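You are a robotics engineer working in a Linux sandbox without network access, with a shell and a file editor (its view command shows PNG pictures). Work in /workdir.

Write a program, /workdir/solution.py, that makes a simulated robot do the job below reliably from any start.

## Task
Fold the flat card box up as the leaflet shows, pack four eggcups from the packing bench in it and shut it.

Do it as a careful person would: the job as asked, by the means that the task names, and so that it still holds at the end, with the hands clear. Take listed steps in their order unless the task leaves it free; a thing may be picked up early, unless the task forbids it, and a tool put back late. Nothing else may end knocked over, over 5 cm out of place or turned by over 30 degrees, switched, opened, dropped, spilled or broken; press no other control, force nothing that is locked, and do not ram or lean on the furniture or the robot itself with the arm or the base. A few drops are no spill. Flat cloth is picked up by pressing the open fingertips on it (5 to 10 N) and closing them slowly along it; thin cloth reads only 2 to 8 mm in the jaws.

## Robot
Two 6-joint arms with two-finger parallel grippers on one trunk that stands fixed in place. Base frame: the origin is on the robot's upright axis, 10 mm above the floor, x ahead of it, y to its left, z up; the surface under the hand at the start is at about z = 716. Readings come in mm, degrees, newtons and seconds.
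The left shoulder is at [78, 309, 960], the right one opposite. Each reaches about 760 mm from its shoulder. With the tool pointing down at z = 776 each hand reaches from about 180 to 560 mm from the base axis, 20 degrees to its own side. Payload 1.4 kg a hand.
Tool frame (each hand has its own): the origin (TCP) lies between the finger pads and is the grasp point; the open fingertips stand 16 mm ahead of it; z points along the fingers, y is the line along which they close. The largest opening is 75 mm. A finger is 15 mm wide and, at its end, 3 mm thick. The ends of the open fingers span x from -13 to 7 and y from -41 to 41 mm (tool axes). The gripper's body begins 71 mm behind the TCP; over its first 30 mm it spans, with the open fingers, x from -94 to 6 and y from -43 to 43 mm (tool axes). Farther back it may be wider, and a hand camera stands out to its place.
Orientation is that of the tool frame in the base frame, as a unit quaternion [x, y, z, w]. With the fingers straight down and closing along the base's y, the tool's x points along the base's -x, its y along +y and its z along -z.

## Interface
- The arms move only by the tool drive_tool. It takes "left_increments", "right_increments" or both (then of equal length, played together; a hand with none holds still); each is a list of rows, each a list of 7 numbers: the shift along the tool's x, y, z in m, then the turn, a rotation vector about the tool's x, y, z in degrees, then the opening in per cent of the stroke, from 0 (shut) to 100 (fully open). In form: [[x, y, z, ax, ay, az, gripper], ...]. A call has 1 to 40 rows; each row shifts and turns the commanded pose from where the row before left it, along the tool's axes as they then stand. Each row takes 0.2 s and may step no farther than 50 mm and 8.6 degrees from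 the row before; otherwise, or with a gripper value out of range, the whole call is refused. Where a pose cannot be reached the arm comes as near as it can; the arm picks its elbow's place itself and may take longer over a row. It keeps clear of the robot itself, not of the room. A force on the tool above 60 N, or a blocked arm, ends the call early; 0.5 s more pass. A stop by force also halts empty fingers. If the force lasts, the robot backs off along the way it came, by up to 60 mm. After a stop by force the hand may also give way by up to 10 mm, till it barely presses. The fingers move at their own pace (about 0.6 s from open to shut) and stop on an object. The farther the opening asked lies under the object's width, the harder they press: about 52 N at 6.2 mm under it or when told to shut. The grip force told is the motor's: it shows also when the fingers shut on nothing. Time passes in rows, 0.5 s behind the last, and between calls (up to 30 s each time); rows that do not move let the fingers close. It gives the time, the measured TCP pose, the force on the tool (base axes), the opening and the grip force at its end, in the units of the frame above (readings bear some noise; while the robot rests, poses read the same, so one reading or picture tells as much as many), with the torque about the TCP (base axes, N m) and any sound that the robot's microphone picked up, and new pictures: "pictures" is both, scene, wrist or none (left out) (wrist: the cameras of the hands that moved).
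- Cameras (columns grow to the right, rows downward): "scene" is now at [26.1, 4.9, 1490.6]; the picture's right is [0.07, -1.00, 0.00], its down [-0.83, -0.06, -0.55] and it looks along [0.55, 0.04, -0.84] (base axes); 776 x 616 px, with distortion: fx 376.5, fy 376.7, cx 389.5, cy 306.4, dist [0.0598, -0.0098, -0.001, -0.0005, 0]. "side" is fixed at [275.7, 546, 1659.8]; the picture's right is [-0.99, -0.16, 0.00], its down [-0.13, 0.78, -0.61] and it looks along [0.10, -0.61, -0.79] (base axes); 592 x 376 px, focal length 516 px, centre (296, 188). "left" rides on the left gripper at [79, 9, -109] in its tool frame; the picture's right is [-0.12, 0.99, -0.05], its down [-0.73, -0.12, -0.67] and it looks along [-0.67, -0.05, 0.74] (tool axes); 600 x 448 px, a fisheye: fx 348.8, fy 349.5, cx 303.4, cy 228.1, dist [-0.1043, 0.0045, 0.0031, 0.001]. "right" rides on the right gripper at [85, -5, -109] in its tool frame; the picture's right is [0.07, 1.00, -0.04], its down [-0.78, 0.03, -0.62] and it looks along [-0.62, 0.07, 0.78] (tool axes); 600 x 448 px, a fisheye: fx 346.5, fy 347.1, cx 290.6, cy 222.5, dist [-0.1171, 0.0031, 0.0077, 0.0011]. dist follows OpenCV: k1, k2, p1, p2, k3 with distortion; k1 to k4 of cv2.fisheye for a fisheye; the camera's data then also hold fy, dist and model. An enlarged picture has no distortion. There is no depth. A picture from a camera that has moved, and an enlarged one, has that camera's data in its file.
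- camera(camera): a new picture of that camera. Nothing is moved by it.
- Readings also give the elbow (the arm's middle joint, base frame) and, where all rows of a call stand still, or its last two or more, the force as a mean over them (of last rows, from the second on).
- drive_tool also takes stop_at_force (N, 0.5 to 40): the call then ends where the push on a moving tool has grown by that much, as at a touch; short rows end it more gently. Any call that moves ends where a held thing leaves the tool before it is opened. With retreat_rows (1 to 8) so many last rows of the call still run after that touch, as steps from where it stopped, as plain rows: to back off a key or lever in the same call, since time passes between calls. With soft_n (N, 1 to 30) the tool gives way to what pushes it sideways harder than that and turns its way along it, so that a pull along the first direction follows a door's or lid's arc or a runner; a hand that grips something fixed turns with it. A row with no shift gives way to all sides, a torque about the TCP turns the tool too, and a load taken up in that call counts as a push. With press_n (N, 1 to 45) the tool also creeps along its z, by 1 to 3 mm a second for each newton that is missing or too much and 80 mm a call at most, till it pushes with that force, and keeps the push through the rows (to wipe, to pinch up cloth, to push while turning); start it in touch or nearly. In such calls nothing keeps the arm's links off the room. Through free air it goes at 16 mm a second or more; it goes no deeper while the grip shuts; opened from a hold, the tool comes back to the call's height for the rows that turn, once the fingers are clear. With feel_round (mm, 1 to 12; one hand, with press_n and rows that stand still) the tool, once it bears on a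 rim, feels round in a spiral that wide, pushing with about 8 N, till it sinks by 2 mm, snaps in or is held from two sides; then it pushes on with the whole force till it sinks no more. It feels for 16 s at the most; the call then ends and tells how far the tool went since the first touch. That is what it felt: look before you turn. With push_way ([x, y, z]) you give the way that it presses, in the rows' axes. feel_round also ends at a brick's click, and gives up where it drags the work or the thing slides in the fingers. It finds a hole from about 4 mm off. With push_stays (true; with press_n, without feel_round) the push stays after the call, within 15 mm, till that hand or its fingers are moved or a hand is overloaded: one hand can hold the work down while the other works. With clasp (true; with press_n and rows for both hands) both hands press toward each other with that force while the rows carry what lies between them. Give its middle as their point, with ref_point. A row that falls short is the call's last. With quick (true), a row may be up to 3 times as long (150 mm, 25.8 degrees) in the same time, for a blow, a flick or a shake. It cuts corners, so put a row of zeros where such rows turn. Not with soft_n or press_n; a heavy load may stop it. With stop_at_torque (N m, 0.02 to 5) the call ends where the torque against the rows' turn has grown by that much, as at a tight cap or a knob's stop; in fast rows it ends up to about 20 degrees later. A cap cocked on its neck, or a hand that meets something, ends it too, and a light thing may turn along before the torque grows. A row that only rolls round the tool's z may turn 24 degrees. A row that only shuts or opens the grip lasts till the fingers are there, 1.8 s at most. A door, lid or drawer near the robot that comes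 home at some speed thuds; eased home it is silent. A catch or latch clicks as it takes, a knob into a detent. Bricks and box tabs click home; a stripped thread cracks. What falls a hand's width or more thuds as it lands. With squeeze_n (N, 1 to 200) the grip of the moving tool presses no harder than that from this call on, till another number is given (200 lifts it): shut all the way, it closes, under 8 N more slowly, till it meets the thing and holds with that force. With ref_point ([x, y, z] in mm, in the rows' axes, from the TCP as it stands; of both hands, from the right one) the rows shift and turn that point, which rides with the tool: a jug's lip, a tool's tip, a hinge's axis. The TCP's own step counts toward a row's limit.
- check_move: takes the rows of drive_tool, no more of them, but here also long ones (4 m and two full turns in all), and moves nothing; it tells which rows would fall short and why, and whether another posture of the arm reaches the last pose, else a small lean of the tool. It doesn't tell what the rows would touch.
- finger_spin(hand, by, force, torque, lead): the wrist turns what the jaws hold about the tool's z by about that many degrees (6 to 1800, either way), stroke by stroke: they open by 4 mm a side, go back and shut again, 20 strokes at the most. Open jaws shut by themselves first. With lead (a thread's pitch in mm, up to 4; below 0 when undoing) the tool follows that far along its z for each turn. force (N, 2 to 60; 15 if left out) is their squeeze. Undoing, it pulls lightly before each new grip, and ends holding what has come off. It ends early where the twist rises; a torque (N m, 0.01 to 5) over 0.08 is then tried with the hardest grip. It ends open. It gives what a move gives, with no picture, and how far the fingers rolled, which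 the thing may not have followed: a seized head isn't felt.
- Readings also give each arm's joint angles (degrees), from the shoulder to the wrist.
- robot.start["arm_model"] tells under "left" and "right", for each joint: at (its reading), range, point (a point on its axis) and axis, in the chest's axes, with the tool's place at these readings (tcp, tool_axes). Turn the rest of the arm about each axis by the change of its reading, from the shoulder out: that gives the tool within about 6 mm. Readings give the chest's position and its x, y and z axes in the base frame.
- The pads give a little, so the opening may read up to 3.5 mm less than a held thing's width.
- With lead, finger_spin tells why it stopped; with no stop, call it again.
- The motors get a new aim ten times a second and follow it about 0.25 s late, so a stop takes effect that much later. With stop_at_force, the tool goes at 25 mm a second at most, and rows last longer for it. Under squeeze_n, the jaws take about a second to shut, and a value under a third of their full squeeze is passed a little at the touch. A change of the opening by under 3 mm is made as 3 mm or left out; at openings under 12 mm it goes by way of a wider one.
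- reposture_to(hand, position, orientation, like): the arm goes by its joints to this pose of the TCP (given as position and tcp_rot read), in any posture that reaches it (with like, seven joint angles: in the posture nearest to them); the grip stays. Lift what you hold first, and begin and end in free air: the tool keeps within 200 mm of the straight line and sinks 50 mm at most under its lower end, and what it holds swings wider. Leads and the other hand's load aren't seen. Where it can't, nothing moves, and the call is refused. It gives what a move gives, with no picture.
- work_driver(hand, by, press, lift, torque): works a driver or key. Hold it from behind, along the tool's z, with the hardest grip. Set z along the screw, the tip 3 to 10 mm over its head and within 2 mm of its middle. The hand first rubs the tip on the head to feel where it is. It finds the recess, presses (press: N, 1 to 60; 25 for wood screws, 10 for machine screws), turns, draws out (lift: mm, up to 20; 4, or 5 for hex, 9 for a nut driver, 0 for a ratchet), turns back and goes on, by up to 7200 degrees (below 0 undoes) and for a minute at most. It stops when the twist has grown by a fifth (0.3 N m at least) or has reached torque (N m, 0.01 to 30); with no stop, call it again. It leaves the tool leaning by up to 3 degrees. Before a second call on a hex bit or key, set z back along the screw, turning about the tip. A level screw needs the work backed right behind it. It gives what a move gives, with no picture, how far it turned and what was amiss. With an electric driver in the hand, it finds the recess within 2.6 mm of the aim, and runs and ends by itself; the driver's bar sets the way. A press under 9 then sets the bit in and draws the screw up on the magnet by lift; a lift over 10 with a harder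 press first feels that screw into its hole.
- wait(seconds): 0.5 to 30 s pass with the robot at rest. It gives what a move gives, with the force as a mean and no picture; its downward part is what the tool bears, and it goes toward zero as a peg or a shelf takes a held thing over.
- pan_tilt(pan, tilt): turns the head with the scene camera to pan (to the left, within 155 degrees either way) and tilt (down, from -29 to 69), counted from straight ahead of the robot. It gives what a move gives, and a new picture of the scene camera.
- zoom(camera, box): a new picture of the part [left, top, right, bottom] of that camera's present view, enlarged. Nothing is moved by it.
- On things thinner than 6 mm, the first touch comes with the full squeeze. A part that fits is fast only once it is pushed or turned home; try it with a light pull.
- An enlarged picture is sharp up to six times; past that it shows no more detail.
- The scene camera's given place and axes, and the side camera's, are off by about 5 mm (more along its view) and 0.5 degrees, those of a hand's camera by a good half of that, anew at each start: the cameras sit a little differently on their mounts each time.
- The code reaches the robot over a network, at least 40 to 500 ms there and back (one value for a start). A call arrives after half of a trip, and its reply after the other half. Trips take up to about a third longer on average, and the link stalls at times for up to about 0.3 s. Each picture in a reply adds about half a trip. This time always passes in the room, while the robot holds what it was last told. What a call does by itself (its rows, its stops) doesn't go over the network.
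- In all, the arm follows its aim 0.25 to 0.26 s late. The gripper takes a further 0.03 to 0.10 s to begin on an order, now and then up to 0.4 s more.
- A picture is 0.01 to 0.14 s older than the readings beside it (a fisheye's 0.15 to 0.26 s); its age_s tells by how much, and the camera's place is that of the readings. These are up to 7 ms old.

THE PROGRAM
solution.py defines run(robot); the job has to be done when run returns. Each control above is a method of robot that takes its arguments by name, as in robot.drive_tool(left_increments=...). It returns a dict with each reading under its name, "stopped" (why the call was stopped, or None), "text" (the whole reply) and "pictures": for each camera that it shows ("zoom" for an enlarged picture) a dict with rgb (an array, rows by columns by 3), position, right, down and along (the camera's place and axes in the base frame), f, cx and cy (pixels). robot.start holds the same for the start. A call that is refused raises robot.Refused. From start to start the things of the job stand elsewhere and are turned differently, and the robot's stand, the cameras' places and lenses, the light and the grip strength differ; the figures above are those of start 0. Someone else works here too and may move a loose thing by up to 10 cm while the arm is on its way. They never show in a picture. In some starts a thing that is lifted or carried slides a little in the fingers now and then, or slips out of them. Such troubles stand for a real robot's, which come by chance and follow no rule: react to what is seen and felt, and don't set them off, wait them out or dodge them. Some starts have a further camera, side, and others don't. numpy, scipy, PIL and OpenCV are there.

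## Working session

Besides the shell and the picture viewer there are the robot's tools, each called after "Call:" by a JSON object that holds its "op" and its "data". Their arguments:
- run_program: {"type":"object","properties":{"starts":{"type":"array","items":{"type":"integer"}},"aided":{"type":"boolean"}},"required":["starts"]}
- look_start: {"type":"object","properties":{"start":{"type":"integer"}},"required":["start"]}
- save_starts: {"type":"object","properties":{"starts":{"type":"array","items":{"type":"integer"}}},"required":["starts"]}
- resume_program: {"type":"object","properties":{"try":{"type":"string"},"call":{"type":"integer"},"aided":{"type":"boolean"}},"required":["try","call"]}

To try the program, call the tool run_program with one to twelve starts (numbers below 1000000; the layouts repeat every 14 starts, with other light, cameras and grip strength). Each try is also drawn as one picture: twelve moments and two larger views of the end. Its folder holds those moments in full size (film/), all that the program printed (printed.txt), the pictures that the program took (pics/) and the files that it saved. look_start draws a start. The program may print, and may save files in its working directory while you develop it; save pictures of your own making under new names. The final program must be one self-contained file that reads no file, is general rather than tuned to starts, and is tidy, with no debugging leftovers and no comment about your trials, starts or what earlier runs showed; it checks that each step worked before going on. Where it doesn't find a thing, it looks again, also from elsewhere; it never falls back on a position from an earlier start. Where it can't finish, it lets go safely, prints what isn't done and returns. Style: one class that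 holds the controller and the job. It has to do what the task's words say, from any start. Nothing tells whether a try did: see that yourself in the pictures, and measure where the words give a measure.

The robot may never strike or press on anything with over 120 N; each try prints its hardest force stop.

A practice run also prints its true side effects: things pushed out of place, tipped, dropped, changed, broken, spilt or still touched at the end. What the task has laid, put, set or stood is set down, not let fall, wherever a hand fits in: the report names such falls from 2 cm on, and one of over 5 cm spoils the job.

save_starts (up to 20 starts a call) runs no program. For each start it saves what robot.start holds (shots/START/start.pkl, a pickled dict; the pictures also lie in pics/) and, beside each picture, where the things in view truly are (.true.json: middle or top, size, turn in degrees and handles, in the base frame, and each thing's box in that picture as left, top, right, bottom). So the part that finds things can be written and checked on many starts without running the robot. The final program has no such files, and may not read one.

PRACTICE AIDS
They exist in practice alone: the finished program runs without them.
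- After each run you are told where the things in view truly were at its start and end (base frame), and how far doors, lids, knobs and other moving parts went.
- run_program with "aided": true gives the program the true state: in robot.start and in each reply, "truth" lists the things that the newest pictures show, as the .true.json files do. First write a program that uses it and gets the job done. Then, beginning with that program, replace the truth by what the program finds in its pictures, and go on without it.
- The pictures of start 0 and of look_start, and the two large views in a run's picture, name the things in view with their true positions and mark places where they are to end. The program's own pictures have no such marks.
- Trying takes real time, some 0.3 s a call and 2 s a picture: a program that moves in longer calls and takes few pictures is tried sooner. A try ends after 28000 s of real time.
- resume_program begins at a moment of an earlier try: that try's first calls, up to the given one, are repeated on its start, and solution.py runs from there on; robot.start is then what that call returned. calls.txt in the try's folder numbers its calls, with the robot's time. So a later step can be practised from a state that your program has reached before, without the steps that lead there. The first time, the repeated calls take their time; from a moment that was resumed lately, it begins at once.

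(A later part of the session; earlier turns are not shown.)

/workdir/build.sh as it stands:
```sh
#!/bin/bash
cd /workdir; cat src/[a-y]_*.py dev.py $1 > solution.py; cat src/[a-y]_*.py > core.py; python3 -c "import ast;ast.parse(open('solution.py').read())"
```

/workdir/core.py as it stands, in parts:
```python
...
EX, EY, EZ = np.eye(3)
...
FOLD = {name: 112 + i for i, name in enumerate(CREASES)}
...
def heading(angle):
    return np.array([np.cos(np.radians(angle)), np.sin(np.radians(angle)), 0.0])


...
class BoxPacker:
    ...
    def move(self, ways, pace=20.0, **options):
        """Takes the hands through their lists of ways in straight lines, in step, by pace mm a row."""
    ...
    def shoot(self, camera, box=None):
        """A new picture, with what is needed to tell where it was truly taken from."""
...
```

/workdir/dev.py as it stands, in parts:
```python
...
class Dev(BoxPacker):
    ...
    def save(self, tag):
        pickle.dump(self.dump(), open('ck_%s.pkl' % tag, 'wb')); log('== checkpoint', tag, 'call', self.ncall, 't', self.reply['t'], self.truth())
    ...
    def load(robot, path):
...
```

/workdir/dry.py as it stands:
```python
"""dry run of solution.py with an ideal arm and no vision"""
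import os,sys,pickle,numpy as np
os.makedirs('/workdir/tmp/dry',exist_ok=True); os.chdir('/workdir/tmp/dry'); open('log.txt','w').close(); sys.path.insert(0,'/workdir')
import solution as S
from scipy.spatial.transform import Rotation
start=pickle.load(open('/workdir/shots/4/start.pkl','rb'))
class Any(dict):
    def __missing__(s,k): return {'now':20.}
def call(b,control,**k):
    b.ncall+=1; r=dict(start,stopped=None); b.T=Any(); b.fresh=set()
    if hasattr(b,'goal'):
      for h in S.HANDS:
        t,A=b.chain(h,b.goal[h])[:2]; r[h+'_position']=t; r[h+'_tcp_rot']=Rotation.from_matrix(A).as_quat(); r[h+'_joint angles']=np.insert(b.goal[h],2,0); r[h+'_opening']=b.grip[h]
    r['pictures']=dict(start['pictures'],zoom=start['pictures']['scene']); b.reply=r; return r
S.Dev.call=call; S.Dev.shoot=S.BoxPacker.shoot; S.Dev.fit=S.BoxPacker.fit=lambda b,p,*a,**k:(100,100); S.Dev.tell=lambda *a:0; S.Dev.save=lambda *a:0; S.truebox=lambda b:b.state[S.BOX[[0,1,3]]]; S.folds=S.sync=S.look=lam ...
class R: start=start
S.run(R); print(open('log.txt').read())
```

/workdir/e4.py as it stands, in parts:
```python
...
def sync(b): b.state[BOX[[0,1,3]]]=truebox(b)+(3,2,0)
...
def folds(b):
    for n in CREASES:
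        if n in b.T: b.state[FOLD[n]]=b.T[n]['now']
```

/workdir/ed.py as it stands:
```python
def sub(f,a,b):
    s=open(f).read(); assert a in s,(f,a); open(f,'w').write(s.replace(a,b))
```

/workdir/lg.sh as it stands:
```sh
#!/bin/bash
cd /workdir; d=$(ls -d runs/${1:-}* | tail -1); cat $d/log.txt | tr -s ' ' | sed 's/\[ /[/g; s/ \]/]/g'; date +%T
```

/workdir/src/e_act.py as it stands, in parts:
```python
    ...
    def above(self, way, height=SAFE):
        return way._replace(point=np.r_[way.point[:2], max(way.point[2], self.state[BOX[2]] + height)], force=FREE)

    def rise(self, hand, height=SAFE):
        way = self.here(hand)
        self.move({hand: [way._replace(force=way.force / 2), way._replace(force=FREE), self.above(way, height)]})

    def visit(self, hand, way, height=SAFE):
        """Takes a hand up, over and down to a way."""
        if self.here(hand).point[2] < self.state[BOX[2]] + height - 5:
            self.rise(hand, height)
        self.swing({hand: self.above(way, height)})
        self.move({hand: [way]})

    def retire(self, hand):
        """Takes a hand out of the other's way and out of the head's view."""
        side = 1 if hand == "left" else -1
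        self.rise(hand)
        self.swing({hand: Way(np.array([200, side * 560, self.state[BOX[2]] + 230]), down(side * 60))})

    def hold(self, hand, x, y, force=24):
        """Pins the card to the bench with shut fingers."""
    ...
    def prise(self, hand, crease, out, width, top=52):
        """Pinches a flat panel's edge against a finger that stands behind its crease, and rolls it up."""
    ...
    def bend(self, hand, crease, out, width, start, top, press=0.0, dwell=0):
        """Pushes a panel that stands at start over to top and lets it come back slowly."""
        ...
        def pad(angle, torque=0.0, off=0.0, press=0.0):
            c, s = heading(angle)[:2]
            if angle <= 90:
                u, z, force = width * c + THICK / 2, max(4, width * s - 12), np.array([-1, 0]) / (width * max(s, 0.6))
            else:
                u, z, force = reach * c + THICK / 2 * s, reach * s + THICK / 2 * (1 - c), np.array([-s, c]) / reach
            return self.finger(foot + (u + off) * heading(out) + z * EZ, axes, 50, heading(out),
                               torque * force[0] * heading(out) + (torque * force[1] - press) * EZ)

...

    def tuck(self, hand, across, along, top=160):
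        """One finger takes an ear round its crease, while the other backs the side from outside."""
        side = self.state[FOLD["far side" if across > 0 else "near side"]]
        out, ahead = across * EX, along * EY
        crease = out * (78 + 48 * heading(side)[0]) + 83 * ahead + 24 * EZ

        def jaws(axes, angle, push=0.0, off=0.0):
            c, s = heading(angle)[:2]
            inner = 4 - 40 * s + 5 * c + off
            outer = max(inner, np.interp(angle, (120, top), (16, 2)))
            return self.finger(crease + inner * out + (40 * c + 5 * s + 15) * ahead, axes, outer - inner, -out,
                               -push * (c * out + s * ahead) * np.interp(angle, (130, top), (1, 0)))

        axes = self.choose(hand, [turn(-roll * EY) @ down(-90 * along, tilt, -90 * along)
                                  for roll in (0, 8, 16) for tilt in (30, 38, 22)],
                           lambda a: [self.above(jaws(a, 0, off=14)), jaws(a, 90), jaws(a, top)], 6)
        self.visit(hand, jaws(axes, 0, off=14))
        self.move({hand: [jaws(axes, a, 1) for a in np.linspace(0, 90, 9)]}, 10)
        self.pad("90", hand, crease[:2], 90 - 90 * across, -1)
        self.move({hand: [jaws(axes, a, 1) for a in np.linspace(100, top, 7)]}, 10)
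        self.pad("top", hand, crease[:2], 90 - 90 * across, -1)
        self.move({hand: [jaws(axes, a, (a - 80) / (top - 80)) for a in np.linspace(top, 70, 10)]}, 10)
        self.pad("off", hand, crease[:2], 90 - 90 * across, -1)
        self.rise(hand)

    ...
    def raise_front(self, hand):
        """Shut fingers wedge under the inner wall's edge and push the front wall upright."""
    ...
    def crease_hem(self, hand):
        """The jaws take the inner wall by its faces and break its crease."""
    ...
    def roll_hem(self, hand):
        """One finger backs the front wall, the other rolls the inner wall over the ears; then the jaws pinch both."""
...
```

Call:
{"op": "resume_program", "data": {"try": "032_start4", "call": 235, "aided": true}}

```text
start 4: the program ran to its end; ended at 813 s after 82 calls; force stops 0; side effects: cup box lid is still touched; picture: runs/039_start4/film.png
truly, at the start (base frame, mm): flat card box middle [351.0, -161.0, 718.0], turned 171.0 degrees; eggcup middle [532.0, 34.0, 735.0], turned -174.0 degrees; flat card box inside top [351.0, -163.0, 720.0], turned 171.0 degrees; eggcup middle [316.0, 134.0, 735.0], turned 69.0 degrees; eggcup middle [448.0, 103.0, 735.0], turned 138.0 degrees; eggcup middle [262.0, 31.0, 735.0], turned -32.0 degrees; flat card box right side middle [245.0, -144.0, 718.0], turned to -0.0 degrees (shut 90.0, open 0.0); flat card box inner wall middle [377.0, 7.0, 718.0], turned to -0.0 degrees (shut 90.0, open 0.0); flat card box wall top middle [373.0, -22.0, 718.0], turned to -0.0 degrees (shut 90.0, open 0.0); flat card box right back ear middle [228.0, -255.0, 718.0], turned to 0.0 degrees (shut 90.0, open 0.0); flat card box back wall middle [334.0, -272.0, 718.0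], turned to -0.0 degrees (shut 90.0, open 0.0); flat card box right front ear middle [263.0, -33.0, 718.0], turned to -0.0 degrees (shut 90.0, open 0.0); flat card box front wall middle [369.0, -50.0, 718.0], turned to -0.0 degrees (shut 90.0, open 0.0); flat card box left side middle [457.0, -178.0, 718.0], turned to -0.0 degrees (shut 90.0, open 0.0); flat card box left back ear middle [440.0, -288.0, 718.0], turned to 0.0 degrees (shut 90.0, open 0.0); flat card box left front ear middle [474.0, -66.0, 718.0], turned to -0.0 degrees (shut 90.0, open 0.0)
truly, at the end (base frame, mm): flat card box middle [394.0, -19.0, 718.0], turned 177.0 degrees; eggcup middle [474.0, 300.0, 735.0], turned 165.0 degrees; flat card box inside top [394.0, -20.0, 720.0], turned 177.0 degrees; eggcup middle [393.0, 322.0, 735.0], turned 106.0 degrees; eggcup middle [553.0, 268.0, 735.0], turned -147.0 degrees; eggcup middle [305.0, 321.0, 735.0], turned 25.0 degrees; flat card box back wall middle [388.0, -131.0, 718.0], turned to -0.0 degrees (shut 90.0, open 0.0); flat card box lid middle [383.0, -238.0, 718.0], turned to 0.0 degrees (shut 90.0, open 0.0); flat card box lid flap middle [379.0, -314.0, 739.0], turned to 103.4 degrees (shut 90.0, open 0.0); flat card box right lid wing middle [301.0, -237.0, 737.0], turned to 75.0 degrees (shut 90.0, open 0.0); flat card box right back ear middle [299.0, -126.0, 742.0], turned to -1.0 degrees (shut 90.0, open 0.0); flat card box left lid wing middle [464.0, -245.0, 737.0], turned to 77.6 degrees (shut 90.0, open 0.0); flat card box left back ear middle [477.0, -135.0, 742.0], turned to -1.3 degrees (shut 90.0, open 0.0); flat card box right side middle [305.0, -14.0, 743.0], turned to 74.0 degrees (shut 90.0, open 0.0); flat card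 box left side middle [482.0, -23.0, 743.0], turned to 74.2 degrees (shut 90.0, open 0.0); flat card box front wall middle [400.0, 93.0, 718.0], turned to -0.0 degrees (shut 90.0, open 0.0)
truly, parts that move: flat card box right side turns from 90 (shut) to 0 (open) degrees: -0 at the start, -0 to 74 on the way, 74 at the end; flat card box inner wall turns from 90 (shut) to 0 (open) degrees: -0 at the start, -0 to 19 on the way, 19 at the end; flat card box wall top turns from 90 (shut) to 0 (open) degrees: -0 at the start, -0 to 2.1 on the way, 2.1 at the end; flat card box right back ear turns from 90 (shut) to 0 (open) degrees: 0 at the start, -1.1 to 0 on the way, -1 at the end; flat card box back wall turns from 90 (shut) to 0 (open) degrees: -0 at the start, -0.1 to -0 on the way, -0 at the end; flat card box right front ear turns from 90 (shut) to 0 (open) degrees: -0 at the start, -1.1 to -0 on the way, -1.1 at the end; flat card box front wall turns from 90 (shut) to 0 (open) degrees: -0 at the start, -0 to -0 on the way, -0 at the end; flat card box left side turns from 90 (shut) to 0 (open) degrees: -0 at the start, -0 to 74.3 on the way, 74.2 at the end
```

```bash
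cd /workdir && ./lg.sh | grep -v choose
```

```text
 hold -24.0 [-0.2 10.1 6.1 12. 8.9 -3.3]
245 torque 145 u -2.9 v -37 z 31.5 Fu -5.0 Fv -0.5 Fz -2.0 g 50.2 2 T[394 -18 718 -3 t0] FW=98.3
246 bent u -20.9 v -37 z 23.3 Fu -3.5 Fv -0.6 Fz -3.8 g 50.1 2 T[394 -18 718 -3 t0] FW=136.6
247 off u 18.8 v -39 z 24.1 Fu 0.1 Fv -0.3 Fz -0.4 g 49.7 0 T[394 -18 718 -3 t0] FW=73.1
251 torque 145 u -16.5 v -39 z 25.8 Fu -4.2 Fv -0.6 Fz -0.4 g 50.1 2 T[394 -18 718 -3 t0] FW=127.4
252 bent u -22.7 v -38 z 20.2 Fu -3.2 Fv -0.4 Fz -4.0 g 50.1 1 T[394 -18 718 -3 t0] FW=143.4
253 off u 22.8 v -39 z 26.8 Fu 0.3 Fv 0.0 Fz -2.4 g 49.7 0 T[394 -18 718 -3 t0] FW=80.1
257 torque 145 u -20.1 v -39 z 26.2 Fu -3.6 Fv -0.3 Fz -0.9 g 50.1 2 T[394 -18 718 -3 t0] FW=132.0
258 bent u -27.7 v -39 z 18.9 Fu -3.0 Fv -0.4 Fz -3.0 g 50.1 2 T[394 -18 718 -3 t0] FW=150.5
259 off u 21.7 v -38 z 24.6 Fu -0.0 Fv -0.3 Fz 0.1 g 49.7 0 T[394 -18 718 -3 t0] FW=85.5
263 torque 145 u -23.9 v -40 z 24.5 Fu -3.3 Fv -0.3 Fz 0.1 g 50.1 1 T[394 -18 718 -3 t0] FW=139.0
265 bent u -35.2 v -40 z 17.6 Fu -2.4 Fv -0.3 Fz -2.7 g 49.9 1 T[394 -18 718 -3 t0] FW=157.7
266 off u 19.7 v -39 z 26.2 Fu 0.1 Fv -0.1 Fz -0.3 g 49.7 0 T[394 -18 718 -3 t0] FW=94.7
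270 torque 145 u -31.0 v -40 z 24.9 Fu -2.3 Fv 0.2 Fz -1.9 g 49.9 1 T[394 -18 718 -3 t0] FW=145.7
271 bent u -42.5 v -40 z 15.4 Fu -1.7 Fv 0.1 Fz -3.7 g 49.8 1 T[394 -18 718 -3 t0] FW=163.7
272 off u 8.9 v -40 z 23.9 Fu 1.4 Fv 0.3 Fz -1.3 g 49.5 0 T[394 -18 718 -3 t0] FW=58.2
276 torque 145 u -33.0 v -43 z 24.2 Fu -2.4 Fv 0.2 Fz -1.1 g 49.9 1 T[394 -18 718 -3 t0] FW=147.8
277 bent u -63.5 v -43 z 2.7 Fu 2.5 Fv 0.7 Fz -11.9 g 49.1 0 T[394 -18 718 -3 t0] FW=96.4
278 off u 1.0 v -40 z 28.5 Fu 0.3 Fv -0.0 Fz 1.0 g 49.7 0 T[394 -18 718 -3 t0] FW=76.9
282 torque 145 u -33.7 v -43 z 22.9 Fu -2.5 Fv 0.3 Fz 0.1 g 49.9 1 T[394 -19 718 -3 t0] FW=149.4
283 bent u -59.6 v -44 z 2.6 Fu 0.9 Fv 0.6 Fz -23.1 g 49.3 0 T[394 -19 718 -3 t0] FW=96.4
284 off u 1.4 v -42 z 29.3 Fu 0.8 Fv 0.4 Fz -1.0 g 49.7 0 T[394 -19 718 -3 t0] FW=77.4
288 torque 145 u -0.7 v 43 z 33.9 Fu -5.8 Fv -1.1 Fz -5.2 g 50.1 2 T[394 -19 718 -3 t0] NW=96.5
289 torque 164 u -10.5 v 43 z 32.0 Fu -5.3 Fv -0.8 Fz -3.0 g 50.2 2 T[394 -19 718 -3 t0] NW=113.6
291 bent u -24.5 v 43 z 22.7 Fu -3.4 Fv -0.4 Fz -3.3 g 50.1 2 T[394 -19 718 -3 t0] NW=141.9
292 off u 20.4 v 42 z 25.0 Fu -0.1 Fv -0.5 Fz -2.0 g 49.7 0 T[394 -19 718 -3 t0] NW=84.7
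296 torque 145 u -52.4 v 39 z 37.6 Fu -1.1 Fv -0.2 Fz -2.9 g 49.7 0 T[394 -19 718 -3 t0] NW=85.5
297 bent u -55.9 v 41 z 25.6 Fu 0.3 Fv -0.0 Fz -1.3 g 49.7 0 T[394 -19 718 -3 t0] NW=84.7
298 off u 10.1 v 41 z 26.2 Fu 0.9 Fv -0.3 Fz -1.1 g 49.7 0 T[394 -19 718 -3 t0] NW=58.7
302 torque 145 u -51.7 v 38 z 37.5 Fu -0.9 Fv 0.1 Fz -2.2 g 49.7 0 T[394 -19 718 -3 t0] NW=85.1
304 bent u -35.1 v 41 z 2.6 Fu 0.5 Fv 0.1 Fz -6.3 g 49.7 0 T[394 -19 718 -3 t0] NW=84.7
305 off u 2.2 v 39 z 29.7 Fu 0.6 Fv 0.1 Fz 1.4 g 49.7 0 T[394 -19 718 -3 t0] NW=75.5
309 torque 145 u -11.8 v 19 z 29.7 Fu -3.9 Fv 0.4 Fz -2.9 g 50.1 2 T[394 -19 718 -3 t0] flap=112.3
311 bent u -30.1 v 20 z 6.5 Fu 0.0 Fv 0.2 Fz -9.5 g 49.7 0 T[394 -19 718 -3 t0] flap=172.0
312 off u 4.5 v 19 z 27.4 Fu 0.4 Fv -0.0 Fz 0.5 g 49.7 0 T[394 -19 718 -3 t0] flap=103.4
== checkpoint d call 315 t 812.1 T[394 -19 718 -3 t0] rim=2.1? inner=19.0? flap=103.4 FS=74.2 FFE=-1.4? FBE=-1.3 FW=77.6 NS=74.0 NFE=-1.1? NBE=-1.1 NW=75.0
18:44:38
```

```bash
cd /workdir
python3 - <<'E'
from ed import sub
f='src/e_act.py'
sub(f,'''        crease = out * (78 + 48 * heading(side)[0]) + 83 * ahead + 24 * EZ

        def jaws(axes, angle, push=0.0, off=0.0):
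            c, s = heading(angle)[:2]
            inner = 4 - 40 * s + 5 * c + off
''','''        crease = 78 * out + 83 * ahead + 24 * EZ

        def jaws(axes, angle, push=0.0, off=0.0):
            c, s = heading(angle)[:2]
            inner = 4 - 40 * s + 5 * c + off + 48 * heading(side)[0] * max(c, 0)
''')
sub(f,'np.interp(angle, (120, top), (16, 2))','np.interp(angle, (110, top), (22, 2))')
sub(f,'def tuck(self, hand, across, along, top=160):','def tuck(self, hand, across, along, top=155):')
E
cat > e5.py <<'E'
def main(robot):
    b=Dev.load(robot,'/workdir/runs/031_start4/ck_b.pkl')
    b.retire('left'); b.watch=('far side',)
    b.prise('right',(81.5,-70),0,50.2); b.rise('right'); b.shoot('right'); sync(b)
    b.hold('left',0,30,24)
    for name,c,out in (('far side',(81.5,0),0),('near side',(-81.5,0),180)):
        b.watch=(name,name[:-4]+'front ear')
        b.bend('right',c,out,50.2,20,145,6,10); b.shoot('right'); sync(b); folds(b)
    b.save('c')
    for h,al,e in (('right',-1,'back'),('left',1,'front')):
        if h=='left': b.retire('left'); b.shoot('right'); sync(b); b.hold('right',-8,-18,24)
        for s,n in ((1,'far'),(-1,'near')):
            b.watch=(n+' side',n+' '+e+' ear')
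            b.tuck(h,s,al); b.shoot(h); sync(b); folds(b)
    b.save('d')
    b.watch=('front','rim','inner','far side','far front ear','near side','near front ear')
    b.raise_front('left'); folds(b); b.crease_hem('left'); folds(b); b.save('d2'); b.roll_hem('left'); b.save('d3'); b.rise('left'); b.shoot('right')
    b.save('e')
E
./build.sh "e4.py e5.py"; python3 dry.py | grep -v '^[0-9]' | uniq
```

```text
   choose right (1, 0, 0) room 10 elbow11
   hold -24.0 [-0.2  7.8  4.   8.6 13.2 -3.4]
   choose right (1, 30, -40) room 14 
   choose right (-1, 30, -40) room 14 
   choose right yaw 90 lean 30 toward 90 room 23 
   choose right yaw 90 lean 30 toward 90 room 21 
   hold -24.0 [-0.2  7.6  4.2 11.2 13.2 -3.6]
   choose left yaw -90 lean 30 toward -90 room 12 
   choose left yaw -90 lean 30 toward -90 room 23 
   choose left 10 room 16 
   choose left 30 room 12 arm12
   choose left 10 room 21 
```

Call:
{"op": "resume_program", "data": {"try": "031_start4", "call": 202, "aided": true}}

```text
start 4: the program ran to its end; ended at 649 s after 94 calls; force stops 0; side effects: cup box is still touched; cup box inner is still touched; picture: runs/040_start4/film.png
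truly, at the start (base frame, mm): flat card box middle [351.0, -161.0, 718.0], turned 171.0 degrees; eggcup middle [532.0, 34.0, 735.0], turned -174.0 degrees; flat card box inside top [351.0, -163.0, 720.0], turned 171.0 degrees; eggcup middle [316.0, 134.0, 735.0], turned 69.0 degrees; eggcup middle [448.0, 103.0, 735.0], turned 138.0 degrees; eggcup middle [262.0, 31.0, 735.0], turned -32.0 degrees; flat card box right side middle [245.0, -144.0, 718.0], turned to -0.0 degrees (shut 90.0, open 0.0); flat card box inner wall middle [377.0, 7.0, 718.0], turned to -0.0 degrees (shut 90.0, open 0.0); flat card box wall top middle [373.0, -22.0, 718.0], turned to -0.0 degrees (shut 90.0, open 0.0); flat card box right back ear middle [228.0, -255.0, 718.0], turned to 0.0 degrees (shut 90.0, open 0.0); flat card box back wall middle [334.0, -272.0, 718.0], turned to -0.0 degrees (shut 90.0, open 0.0); flat card box right front ear middle [263.0, -33.0, 718.0], turned to -0.0 degrees (shut 90.0, open 0.0); flat card box front wall middle [369.0, -50.0, 718.0], turned to -0.0 degrees (shut 90.0, open 0.0); flat card box left side middle [457.0, -178.0, 718.0], turned to -0.0 degrees (shut 90.0, open 0.0); flat card box left back ear middle [440.0, -288.0, 718.0], turned to 0.0 degrees (shut 90.0, open 0.0); flat card box left front ear middle [474.0, -66.0, 718.0], turned to -0.0 degrees (shut 90.0, open 0.0)
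truly, at the end (base frame, mm): flat card box middle [410.0, -24.0, 718.0], turned 178.0 degrees; eggcup middle [474.0, 300.0, 735.0], turned 165.0 degrees; flat card box inside top [410.0, -26.0, 720.0], turned 178.0 degrees; eggcup middle [393.0, 322.0, 735.0], turned 106.0 degrees; eggcup middle [553.0, 268.0, 735.0], turned -147.0 degrees; eggcup middle [305.0, 321.0, 735.0], turned 25.0 degrees; flat card box inner wall middle [413.0, 61.0, 783.0], turned to 77.1 degrees (shut 90.0, open 0.0); flat card box wall top middle [414.0, 83.0, 769.0], turned to 8.4 degrees (shut 90.0, open 0.0); flat card box front wall middle [414.0, 72.0, 742.0], turned to 67.2 degrees (shut 90.0, open 0.0); flat card box right side middle [324.0, -21.0, 743.0], turned to 80.5 degrees (shut 90.0, open 0.0); flat card box right front ear middle [356.0, 64.0, 748.0], turned to 84.4 degrees (shut 90.0, open 0.0); flat card box back wall middle [405.0, -136.0, 718.0], turned to 0.0 degrees (shut 90.0, open 0.0); flat card box left front ear middle [470.0, 59.0, 748.0], turned to 84.3 degrees (shut 90.0, open 0.0); flat card box left back ear middle [464.0, -118.0, 748.0], turned to 73.8 degrees (shut 90.0, open 0.0); flat card box left side middle [495.0, -28.0, 743.0], turned to 80.3 degrees (shut 90.0, open 0.0); flat card box right back ear middle [322.0, -132.0, 744.0], turned to 5.2 degrees (shut 90.0, open 0.0)
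truly, parts that move: flat card box right side turns from 90 (shut) to 0 (open) degrees: -0 at the start, -0 to 140.9 on the way, 80.5 at the end; flat card box inner wall turns from 90 (shut) to 0 (open) degrees: -0 at the start, -0 to 107.2 on the way, 77.1 at the end; flat card box wall top turns from 90 (shut) to 0 (open) degrees: -0 at the start, -0 to 15.4 on the way, 8.4 at the end; flat card box right back ear turns from 90 (shut) to 0 (open) degrees: 0 at the start, -13 to 15.8 on the way, 5.2 at the end; flat card box back wall turns from 90 (shut) to 0 (open) degrees: -0 at the start, -3.4 to 0.6 on the way, 0 at the end; flat card box right front ear turns from 90 (shut) to 0 (open) degrees: -0 at the start, -13 to 118.1 on the way, 84.4 at the end; flat card box front wall turns from 90 (shut) to 0 (open) degrees: -0 at the start, -2.5 to 92.5 on the way, 67.2 at the end; flat card box left side turns from 90 (shut) to 0 (open) degrees: -0 at the start, -0 to 139 on the way, 80.3 at the end
```

```bash
cd /workdir && ./lg.sh | grep -v choose | sed 's/T\[[^]]*\]//'
```

```text
210 pinch u 49.6 v -2 z -5.2 Fu -0.5 Fv 0.2 Fz -30.5 g 59.5 11  FS=0.1
211 a 20 u 46.8 v 0 z 12.1 Fu -1.3 Fv 0.1 Fz -29.4 g 58.4 14  FS=19.1
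212 a 52 u 33.2 v 0 z 34.3 Fu -4.9 Fv -0.1 Fz -26.9 g 51.6 7  FS=47.2
214 off u 50.9 v -1 z 55.4 Fu -0.3 Fv 0.1 Fz 0.8 g 74.8 0  FS=20.0
 hold -24.0 [-0.5 7.4 3.6 7.3 12. -3.5]
222 torque 145 u -2.6 v -42 z 39.4 Fu -4.4 Fv 0.4 Fz -2.0 g 50.1 2  FS=93.6 FFE=0.0
223 torque 171 u -5.7 v -42 z 39.1 Fu -4.8 Fv 0.2 Fz -1.7 g 50.1 2  FS=98.2 FFE=0.0
225 bent u -25.7 v -41 z 24.9 Fu -3.4 Fv -0.2 Fz -9.2 g 50.1 2  FS=139.0 FFE=-9.1
226 off u 20.6 v -39 z 33.4 Fu -0.3 Fv -0.6 Fz 1.3 g 49.7 0  FS=82.5 FFE=-1.3
231 torque 145 u -2.3 v 42 z 39.3 Fu -4.6 Fv -0.7 Fz -3.7 g 50.1 2  NS=93.7 NFE=-0.0
232 torque 173 u -5.1 v 42 z 39.1 Fu -5.0 Fv -0.8 Fz -3.4 g 50.1 2  NS=97.9 NFE=-0.0
234 bent u -30.8 v 40 z 26.4 Fu -2.8 Fv -0.6 Fz -11.8 g 49.9 1  NS=140.9 NFE=-13.0
235 off u 23.0 v 41 z 32.7 Fu 0.2 Fv 0.6 Fz 1.4 g 49.7 0  NS=83.7 NFE=-1.3
== checkpoint c call 237 t 517.9  rim=2.1 inner=19.0 flap=21.5? FS=82.4 FFE=-1.3 FBE=-1.3 FW=22.4? NS=83.7 NFE=-1.3 NBE=-1.3 NW=18.7?
240 90 u -38.0 v -18 z 24.4 Fu 0.3 Fv 0.8 Fz -0.4 g 58.0 0  FS=86.7 FBE=84.1
241 top u -10.7 v 9 z 26.9 Fu -0.1 Fv 2.5 Fz -2.8 g 19.5 1  FS=84.6 FBE=143.7
242 off u -32.5 v -35 z 22.4 Fu 0.2 Fv 0.0 Fz 0.1 g 52.0 0  FS=79.6 FBE=74.1
247 90 u -9.0 v 45 z 15.4 Fu -2.3 Fv -5.6 Fz -5.6 g 57.2 0  NS=106.9 NBE=15.8
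248 top u 0.1 v -5 z 17.9 Fu -1.6 Fv -2.0 Fz -1.8 g 18.9 0  NS=104.9 NBE=6.8
249 off u -17.5 v 33 z 22.0 Fu -1.3 Fv 0.7 Fz -0.8 g 52.1 0  NS=101.2 NBE=8.5
 hold -24.0 [-0.1 7.6 3. 8. 13.1 -3.1]
260 90 u -38.4 v 19 z 23.8 Fu 0.2 Fv -0.7 Fz -0.7 g 58.2 0  FS=87.9 FFE=82.7
261 top u -13.3 v -12 z 26.5 Fu -0.2 Fv -1.5 Fz -1.4 g 19.6 1  FS=87.4 FFE=145.1
262 off u -29.6 v 32 z 23.7 Fu 0.4 Fv -0.0 Fz -0.8 g 50.6 0  FS=82.9 FFE=74.4
267 90 u -16.4 v -49 z 22.4 Fu -1.6 Fv 7.0 Fz -9.5 g 57.3 0  NS=102.1 NFE=18.6
268 top u -4.4 v 6 z 17.1 Fu -0.8 Fv 1.1 Fz 0.8 g 19.4 0  NS=103.3 NFE=6.5
269 off u -20.7 v -29 z 22.3 Fu -1.1 Fv -1.4 Fz 0.8 g 51.7 0  NS=100.6 NFE=9.0
== checkpoint d call 271 t 590.8  inner=19.0 flap=21.4? FS=82.7 FFE=74.3 FBE=73.9 FW=22.4? NS=83.7 NFE=6.1 NBE=5.2 NW=18.7?
274 up u -12.3 v 2 z 84.6 Fu -2.1 Fv -0.2 Fz -1.3 g 0.0 39  front=67.2 rim=15.4 inner=55.9 FS=78.0 FFE=83.4 NS=62.6 NFE=79.0
275 off u 79.8 v 1 z 41.4 Fu -0.3 Fv 0.3 Fz -0.6 g 0.0 39  front=29.4 rim=4.6 inner=27.9 FS=78.0 FFE=74.3 NS=65.0 NFE=49.9
279 pinch u 50.1 v 6 z 57.3 Fu -0.6 Fv 0.3 Fz -0.1 g 2.2 50  front=37.0 rim=3.8 inner=26.5 FS=78.0 FFE=74.3 NS=64.9 NFE=57.8
280 broken u 44.3 v 5 z 23.9 Fu 1.2 Fv -0.2 Fz -4.7 g 2.1 50  front=0.4 rim=13.6 inner=107.2 FS=78.0 FFE=74.3 NS=70.3 NFE=58.2
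281 up u 17.9 v 7 z 74.1 Fu -2.8 Fv -0.2 Fz -0.2 g 2.1 50  front=62.3 rim=4.6 inner=40.2 FS=77.6 FFE=81.6 NS=65.6 NFE=76.0
282 off u -2.6 v 8 z 103.2 Fu 0.2 Fv -0.5 Fz -0.4 g 59.9 0  front=24.8 rim=4.6 inner=53.4 FS=77.6 FFE=74.3 NS=66.1 NFE=45.2
== checkpoint d2 call 282 t 624.3  front=24.8 rim=4.6 inner=53.4 flap=21.4? FS=77.6 FFE=74.3 FBE=73.8 FW=22.4? NS=66.1 NFE=45.2 NBE=5.2 NW=18.7?
286 s 0 u 28.5 v -0 z 75.4 Fu -1.5 Fv -1.0 Fz -0.7 g 47.8 0  front=31.5 rim=7.4 inner=75.1 FS=77.6 FFE=74.3 NS=66.1 NFE=53.3
287 s 1 u 8.9 v -1 z 80.0 Fu -7.6 Fv -2.2 Fz -5.4 g 41.0 0  front=49.8 rim=7.5 inner=70.7 FS=77.5 FFE=77.0 NS=65.5 NFE=68.4
288 s 2 u -8.3 v 2 z 77.8 Fu -6.4 Fv -1.9 Fz -8.3 g 37.8 0  front=63.6 rim=7.6 inner=72.5 FS=77.5 FFE=82.0 NS=65.4 NFE=76.6
289 s 3 u -14.6 v 3 z 71.1 Fu -4.3 Fv -1.7 Fz -10.7 g 34.8 0  front=68.8 rim=8.5 inner=79.7 FS=77.5 FFE=83.6 NS=67.8 NFE=84.9
290 s 4 u -27.4 v 2 z 65.2 Fu -1.6 Fv -2.2 Fz -12.0 g 26.9 1  front=87.4 rim=7.9 inner=76.4 FS=77.5 FFE=88.9 NS=70.5 NFE=110.9
291 s 5 u -26.1 v 1 z 63.0 Fu -1.8 Fv -2.6 Fz -15.1 g 19.2 0  front=91.4 rim=10.5 inner=73.7 FS=77.8 FFE=93.9 NS=72.6 NFE=116.7
293 shut u -19.7 v -1 z 60.8 Fu 0.3 Fv -1.8 Fz -13.0 g 0.0 36  front=92.5 rim=11.4 inner=79.8 FS=79.0 FFE=102.5 NS=79.0 NFE=118.1
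294 open u -38.0 v -2 z 63.0 Fu 0.7 Fv -1.9 Fz -13.0 g 29.9 0  front=81.5 rim=11.7 inner=89.9 FS=80.0 FFE=87.6 NS=80.5 NFE=95.9
== checkpoint d3 call 294 t 646.8  front=81.5 rim=11.7 inner=89.9 flap=21.4? FS=80.0 FFE=87.6 FBE=73.8 FW=22.4? NS=80.5 NFE=95.9 NBE=5.2 NW=18.7?
== checkpoint e call 296 t 648.5  front=67.2 rim=8.4 inner=77.1 flap=21.4? FS=80.3 FFE=84.3 FBE=73.8 FW=22.4? NS=80.5 NFE=84.4 NBE=5.2 NW=18.7?
18:50:57
```

```bash
cd /workdir
python3 - <<'E'
from ed import sub
f='src/e_act.py'
sub(f,"torque * force[0] * heading(out) + (torque * force[1] - press) * EZ)","(torque * force[0] - 0.6 * s * press) * heading(out) + (torque * force[1] - press) * EZ)")
sub(f,'''        side = self.state[FOLD["far side" if across > 0 else "near side"]]
''','''        name = "far" if across > 0 else "near"
        side, start = self.state[[FOLD[name + " side"], FOLD[name + (" front ear" if along > 0 else " back ear")]]]
''')
sub(f,"crease = 78 * out + 83 * ahead + 24 * EZ","crease = 80 * out + 83 * ahead + 18 * EZ")
sub(f,"for roll in (0, 8, 16) for tilt","for roll in (0,) for tilt")
sub(f,"self.above(jaws(a, 0, off=14))","self.above(jaws(a, start, off=20))")
sub(f,"self.visit(hand, jaws(axes, 0, off=14))","self.visit(hand, jaws(axes, start, off=20))")
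sub(f,"for a in np.linspace(0, 90, 9)]}, 10)","for a in np.linspace(start, 30, 6)]}, 10)\n        self.pad('30', hand, crease[:2], 90 - 90 * across, -1)\n        self.move({hand: [jaws(axes, a, 1) for a in np.linspace(40, 90, 6)]}, 10)")
sub(f,'''        self.pad("top", hand, crease[:2]''','''        self.call("wait", seconds=4)
        self.pad("top", hand, crease[:2]''')
E
sed -i 's/20,145,6,10/20,150,11,10/' e5.py;./build.sh "e4.py e5.py"; python3 dry.py | grep -v '^[0-9]' | uniq | grep -v choose
```

```text
   hold -24.0 [-0.2  7.8  4.   8.6 13.2 -3.4]
   hold -24.0 [-0.2  7.6  4.2 11.2 13.2 -3.6]
Traceback (most recent call last):
  File "/workdir/solution.py", line 1095, in main
    b.tuck(h,s,al); b.shoot(h); sync(b); folds(b)
    ~~~~~~^^^^^^^^
  File "/workdir/solution.py", line 833, in tuck
    self.visit(hand, jaws(axes, start, off=20))
    ~~~~~~~~~~^^^^^^^^^^^^^^^^^^^^^^^^^^^^^^^^^
  File "/workdir/solution.py", line 713, in visit
    self.swing({hand: self.above(way, height)})
    ~~~~~~~~~~^^^^^^^^^^^^^^^^^^^^^^^^^^^^^^^^^
  File "/workdir/solution.py", line 407, in swing
    raise RuntimeError(f"the {hand} hand cannot reach {way.point.round()}")
RuntimeError: the left hand cannot reach [564. 109. 801.]
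```

Call:
{"op": "resume_program", "data": {"try": "031_start4", "call": 202, "aided": true}}

```text
start 4: the program ran to its end; ended at 675 s after 102 calls; force stops 0; side effects: cup box is still touched; picture: runs/041_start4/film.png
truly, at the start (base frame, mm): flat card box middle [351.0, -161.0, 718.0], turned 171.0 degrees; eggcup middle [532.0, 34.0, 735.0], turned -174.0 degrees; flat card box inside top [351.0, -163.0, 720.0], turned 171.0 degrees; eggcup middle [316.0, 134.0, 735.0], turned 69.0 degrees; eggcup middle [448.0, 103.0, 735.0], turned 138.0 degrees; eggcup middle [262.0, 31.0, 735.0], turned -32.0 degrees; flat card box right side middle [245.0, -144.0, 718.0], turned to -0.0 degrees (shut 90.0, open 0.0); flat card box inner wall middle [377.0, 7.0, 718.0], turned to -0.0 degrees (shut 90.0, open 0.0); flat card box wall top middle [373.0, -22.0, 718.0], turned to -0.0 degrees (shut 90.0, open 0.0); flat card box right back ear middle [228.0, -255.0, 718.0], turned to 0.0 degrees (shut 90.0, open 0.0); flat card box back wall middle [334.0, -272.0, 718.0], turned to -0.0 degrees (shut 90.0, open 0.0); flat card box right front ear middle [263.0, -33.0, 718.0], turned to -0.0 degrees (shut 90.0, open 0.0); flat card box front wall middle [369.0, -50.0, 718.0], turned to -0.0 degrees (shut 90.0, open 0.0); flat card box left side middle [457.0, -178.0, 718.0], turned to -0.0 degrees (shut 90.0, open 0.0); flat card box left back ear middle [440.0, -288.0, 718.0], turned to 0.0 degrees (shut 90.0, open 0.0); flat card box left front ear middle [474.0, -66.0, 718.0], turned to -0.0 degrees (shut 90.0, open 0.0)
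truly, at the end (base frame, mm): flat card box middle [408.0, -24.0, 718.0], turned 176.0 degrees; eggcup middle [474.0, 300.0, 735.0], turned 165.0 degrees; flat card box inside top [408.0, -26.0, 720.0], turned 176.0 degrees; eggcup middle [393.0, 322.0, 735.0], turned 106.0 degrees; eggcup middle [553.0, 268.0, 735.0], turned -147.0 degrees; eggcup middle [305.0, 321.0, 735.0], turned 25.0 degrees; flat card box right side middle [322.0, -19.0, 743.0], turned to 80.9 degrees (shut 90.0, open 0.0); flat card box back wall middle [400.0, -136.0, 718.0], turned to 0.0 degrees (shut 90.0, open 0.0); flat card box left front ear middle [468.0, 59.0, 746.0], turned to 81.5 degrees (shut 90.0, open 0.0); flat card box left back ear middle [457.0, -114.0, 746.0], turned to 85.0 degrees (shut 90.0, open 0.0); flat card box front wall middle [415.0, 88.0, 718.0], turned to 0.7 degrees (shut 90.0, open 0.0); flat card box left side middle [491.0, -30.0, 744.0], turned to 85.8 degrees (shut 90.0, open 0.0); flat card box right front ear middle [332.0, 93.0, 744.0], turned to 4.3 degrees (shut 90.0, open 0.0); flat card box wall top middle [417.0, 116.0, 719.0], turned to 0.3 degrees (shut 90.0, open 0.0); flat card box right back ear middle [317.0, -130.0, 744.0], turned to 4.0 degrees (shut 90.0, open 0.0); flat card box inner wall middle [419.0, 143.0, 730.0], turned to 24.0 degrees (shut 90.0, open 0.0)
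truly, parts that move: flat card box right side turns from 90 (shut) to 0 (open) degrees: -0 at the start, -0 to 157.9 on the way, 80.9 at the end; flat card box inner wall turns from 90 (shut) to 0 (open) degrees: -0 at the start, -0 to 24 on the way, 24 at the end; flat card box wall top turns from 90 (shut) to 0 (open) degrees: -0 at the start, -0 to 2.4 on the way, 0.3 at the end; flat card box right back ear turns from 90 (shut) to 0 (open) degrees: 0 at the start, -68.7 to 25.1 on the way, 4 at the end; flat card box back wall turns from 90 (shut) to 0 (open) degrees: -0 at the start, -5.8 to 0.1 on the way, 0 at the end; flat card box right front ear turns from 90 (shut) to 0 (open) degrees: -0 at the start, -68.7 to 23.9 on the way, 4.3 at the end; flat card box front wall turns from 90 (shut) to 0 (open) degrees: -0 at the start, -0.1 to 1.5 on the way, 0.7 at the end; flat card box left side turns from 90 (shut) to 0 (open) degrees: -0 at the start, -0 to 146.9 on the way, 85.8 at the end
```

```bash
cd /workdir && ./lg.sh | grep -v choose | sed 's/T\[[^]]*\]//'
```

```text
210 pinch u 49.1 v -2 z -4.4 Fu -0.5 Fv 0.2 Fz -30.7 g 59.3 11  FS=0.1
211 a 20 u 45.8 v -0 z 11.6 Fu -1.5 Fv 0.1 Fz -28.9 g 58.2 13  FS=18.5
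212 a 52 u 32.0 v -0 z 33.8 Fu -4.7 Fv -0.1 Fz -27.4 g 50.1 7  FS=45.8
214 off u 50.7 v -1 z 55.0 Fu -0.4 Fv 0.0 Fz 0.7 g 74.6 0  FS=19.2
 hold -24.0 [-0.4 7.7 3.2 7.4 12. -3.5]
222 torque 145 u -2.6 v -42 z 40.2 Fu -4.3 Fv 0.4 Fz -1.7 g 50.1 2  FS=93.5 FFE=0.0
223 torque 171 u -5.2 v -42 z 39.7 Fu -4.6 Fv 0.5 Fz -2.3 g 50.1 2  FS=97.6 FFE=0.0
225 bent u -27.3 v -39 z 19.0 Fu -6.5 Fv -0.7 Fz -13.2 g 50.2 3  FS=146.9 FFE=-28.3
226 off u 17.8 v -39 z 33.7 Fu -0.3 Fv -0.6 Fz 1.5 g 49.7 0  FS=87.3 FFE=-13.5
231 torque 145 u -1.6 v 43 z 39.2 Fu -4.6 Fv -0.6 Fz -2.9 g 50.1 2  NS=92.9 NFE=-0.0
232 torque 176 u -5.3 v 43 z 38.3 Fu -5.0 Fv -0.7 Fz -3.7 g 50.1 2  NS=98.5 NFE=-0.0
234 bent u -36.0 v 41 z 16.8 Fu -5.0 Fv 0.6 Fz -14.1 g 50.1 2  NS=157.9 NFE=-68.7
235 off u 20.3 v 40 z 34.2 Fu -0.0 Fv 0.2 Fz 0.4 g 49.7 0  NS=93.1 NFE=-36.1
== checkpoint c call 237 t 518.7  rim=2.1 inner=19.0 flap=21.5? FS=87.3 FFE=-13.5 FBE=-13.5 FW=22.4? NS=93.1 NFE=-36.1 NBE=-36.1 NW=18.7?
240 30 u -12.8 v -53 z 15.8 Fu -0.6 Fv 0.8 Fz -0.5 g 31.9 0  FS=91.3 FBE=24.5
241 90 u -40.4 v -19 z 18.1 Fu 0.5 Fv 0.9 Fz -0.3 g 58.8 0  FS=88.4 FBE=78.9
243 top u -15.2 v 15 z 17.9 Fu -0.1 Fv 1.1 Fz -0.5 g 19.2 1  FS=87.4 FBE=146.9
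244 off u -33.5 v -35 z 16.5 Fu 0.3 Fv 0.2 Fz -0.5 g 53.3 0  FS=85.6 FBE=85.2
249 30 u -14.0 v 52 z 20.4 Fu -1.1 Fv -0.9 Fz -1.0 g 35.8 0  NS=94.6 NBE=25.1
250 90 u -19.1 v 50 z 15.0 Fu -1.7 Fv -8.8 Fz -13.5 g 56.9 0  NS=106.6 NBE=23.6
252 top u 7.5 v 23 z 9.0 Fu -1.8 Fv -8.1 Fz -11.9 g 18.7 0  NS=98.1 NBE=14.8
253 off u -15.8 v 32 z 15.3 Fu -1.9 Fv 1.0 Fz -0.2 g 54.9 0  NS=103.5 NBE=6.7
 hold -24.0 [-0.2 7.3 3. 8.7 12.9 -3.5]
264 30 u -10.6 v 54 z 14.8 Fu -0.9 Fv -0.9 Fz -0.8 g 30.2 0  FS=89.5 FFE=22.5
265 90 u -38.2 v 17 z 18.6 Fu 0.5 Fv -0.7 Fz -0.1 g 56.3 0  FS=87.3 FFE=79.8
267 top u -15.1 v -12 z 15.4 Fu -0.3 Fv -1.4 Fz -1.0 g 19.5 1  FS=87.3 FFE=141.1
268 off u -27.7 v 34 z 15.6 Fu 0.1 Fv -0.4 Fz -0.8 g 52.5 0  FS=85.8 FFE=81.6
273 30 u -14.5 v -53 z 19.1 Fu -1.1 Fv 1.6 Fz -3.2 g 36.0 0  NS=94.6 NFE=23.7
274 90 u -18.1 v -47 z 14.3 Fu -1.3 Fv 6.5 Fz -8.2 g 56.9 0  NS=94.8 NFE=23.9
276 top u -8.2 v 9 z 11.4 Fu -0.7 Fv 1.3 Fz 1.8 g 19.6 0  NS=104.2 NFE=4.9
277 off u -23.5 v -31 z 15.6 Fu -1.3 Fv -0.4 Fz -2.1 g 54.9 0  NS=103.6 NFE=6.4
== checkpoint d call 279 t 616.5  inner=19.0 flap=21.4? FS=85.8 FFE=81.5 FBE=85.0 FW=22.4? NS=93.5 NFE=4.4 NBE=4.0 NW=18.7?
282 up u -23.3 v -0 z 84.5 Fu 0.0 Fv -0.0 Fz -0.2 g 0.0 39  front=0.7 rim=0.3 inner=24.0 FS=85.8 FFE=81.5 NS=80.9 NFE=4.3
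283 off u 77.8 v -1 z 42.8 Fu -0.0 Fv 0.3 Fz -0.3 g 0.0 39  front=0.7 rim=0.3 inner=24.0 FS=85.8 FFE=81.5 NS=80.9 NFE=4.3
287 pinch u 46.9 v 7 z 58.3 Fu 0.5 Fv 0.6 Fz 1.5 g 0.0 38  front=0.7 rim=0.3 inner=24.0 FS=85.8 FFE=81.5 NS=80.9 NFE=4.3
288 broken u 51.5 v 17 z 14.5 Fu -0.2 Fv -0.1 Fz -0.2 g 0.0 38  front=0.7 rim=0.3 inner=24.0 FS=85.8 FFE=81.5 NS=80.9 NFE=4.3
289 up u -5.9 v -0 z 77.1 Fu 0.4 Fv 0.2 Fz 0.8 g 0.0 38  front=0.7 rim=0.3 inner=24.0 FS=85.8 FFE=81.5 NS=80.9 NFE=4.3
290 off u -1.4 v 5 z 101.4 Fu 0.0 Fv 0.8 Fz 1.9 g 59.5 0  front=0.7 rim=0.3 inner=24.0 FS=85.8 FFE=81.5 NS=80.9 NFE=4.3
== checkpoint d2 call 290 t 650.1  inner=24.0 flap=21.4? FS=85.8 FFE=81.5 FBE=85.0 FW=22.4? NS=80.9 NFE=4.3 NBE=4.0 NW=18.7?
294 s 0 u 27.3 v 0 z 72.9 Fu -0.5 Fv -0.6 Fz -0.3 g 48.5 0  front=0.7 rim=0.3 inner=24.0 FS=85.8 FFE=81.5 NS=80.9 NFE=4.3
295 s 1 u -1.1 v 0 z 67.1 Fu -0.2 Fv -0.0 Fz -0.0 g 39.5 0  front=0.7 rim=0.3 inner=24.0 FS=85.8 FFE=81.5 NS=80.9 NFE=4.3
296 s 2 u -16.7 v 1 z 61.7 Fu -0.4 Fv -0.1 Fz -0.4 g 39.5 0  front=0.7 rim=0.3 inner=24.0 FS=85.8 FFE=81.5 NS=80.9 NFE=4.3
297 s 3 u -14.7 v 3 z 48.8 Fu -0.1 Fv 0.4 Fz -0.2 g 33.5 0  front=0.7 rim=0.3 inner=24.0 FS=85.8 FFE=81.5 NS=80.9 NFE=4.3
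298 s 4 u -20.2 v -0 z 35.6 Fu -0.1 Fv 0.2 Fz 0.0 g 27.6 0  front=0.7 rim=0.3 inner=24.0 FS=85.8 FFE=81.5 NS=80.9 NFE=4.3
299 s 5 u -26.3 v -2 z 25.9 Fu -0.1 Fv -0.2 Fz -1.0 g 18.5 0  front=0.7 rim=0.3 inner=24.0 FS=85.8 FFE=81.5 NS=80.9 NFE=4.3
301 shut u -3.4 v 9 z 17.8 Fu 0.1 Fv 0.1 Fz 2.0 g 0.0 38  front=0.7 rim=0.3 inner=24.0 FS=85.8 FFE=81.5 NS=80.9 NFE=4.3
302 open u -18.7 v 7 z 19.6 Fu 0.2 Fv 0.2 Fz 1.5 g 30.0 0  front=0.7 rim=0.3 inner=24.0 FS=85.8 FFE=81.5 NS=80.9 NFE=4.3
== checkpoint d3 call 302 t 672.9  inner=24.0 flap=21.4? FS=85.8 FFE=81.5 FBE=85.0 FW=22.4? NS=80.9 NFE=4.3 NBE=4.0 NW=18.7?
== checkpoint e call 304 t 674.6  inner=24.0 flap=21.4? FS=85.8 FFE=81.5 FBE=85.0 FW=22.4? NS=80.9 NFE=4.3 NBE=4.0 NW=18.7?
18:58:12
```

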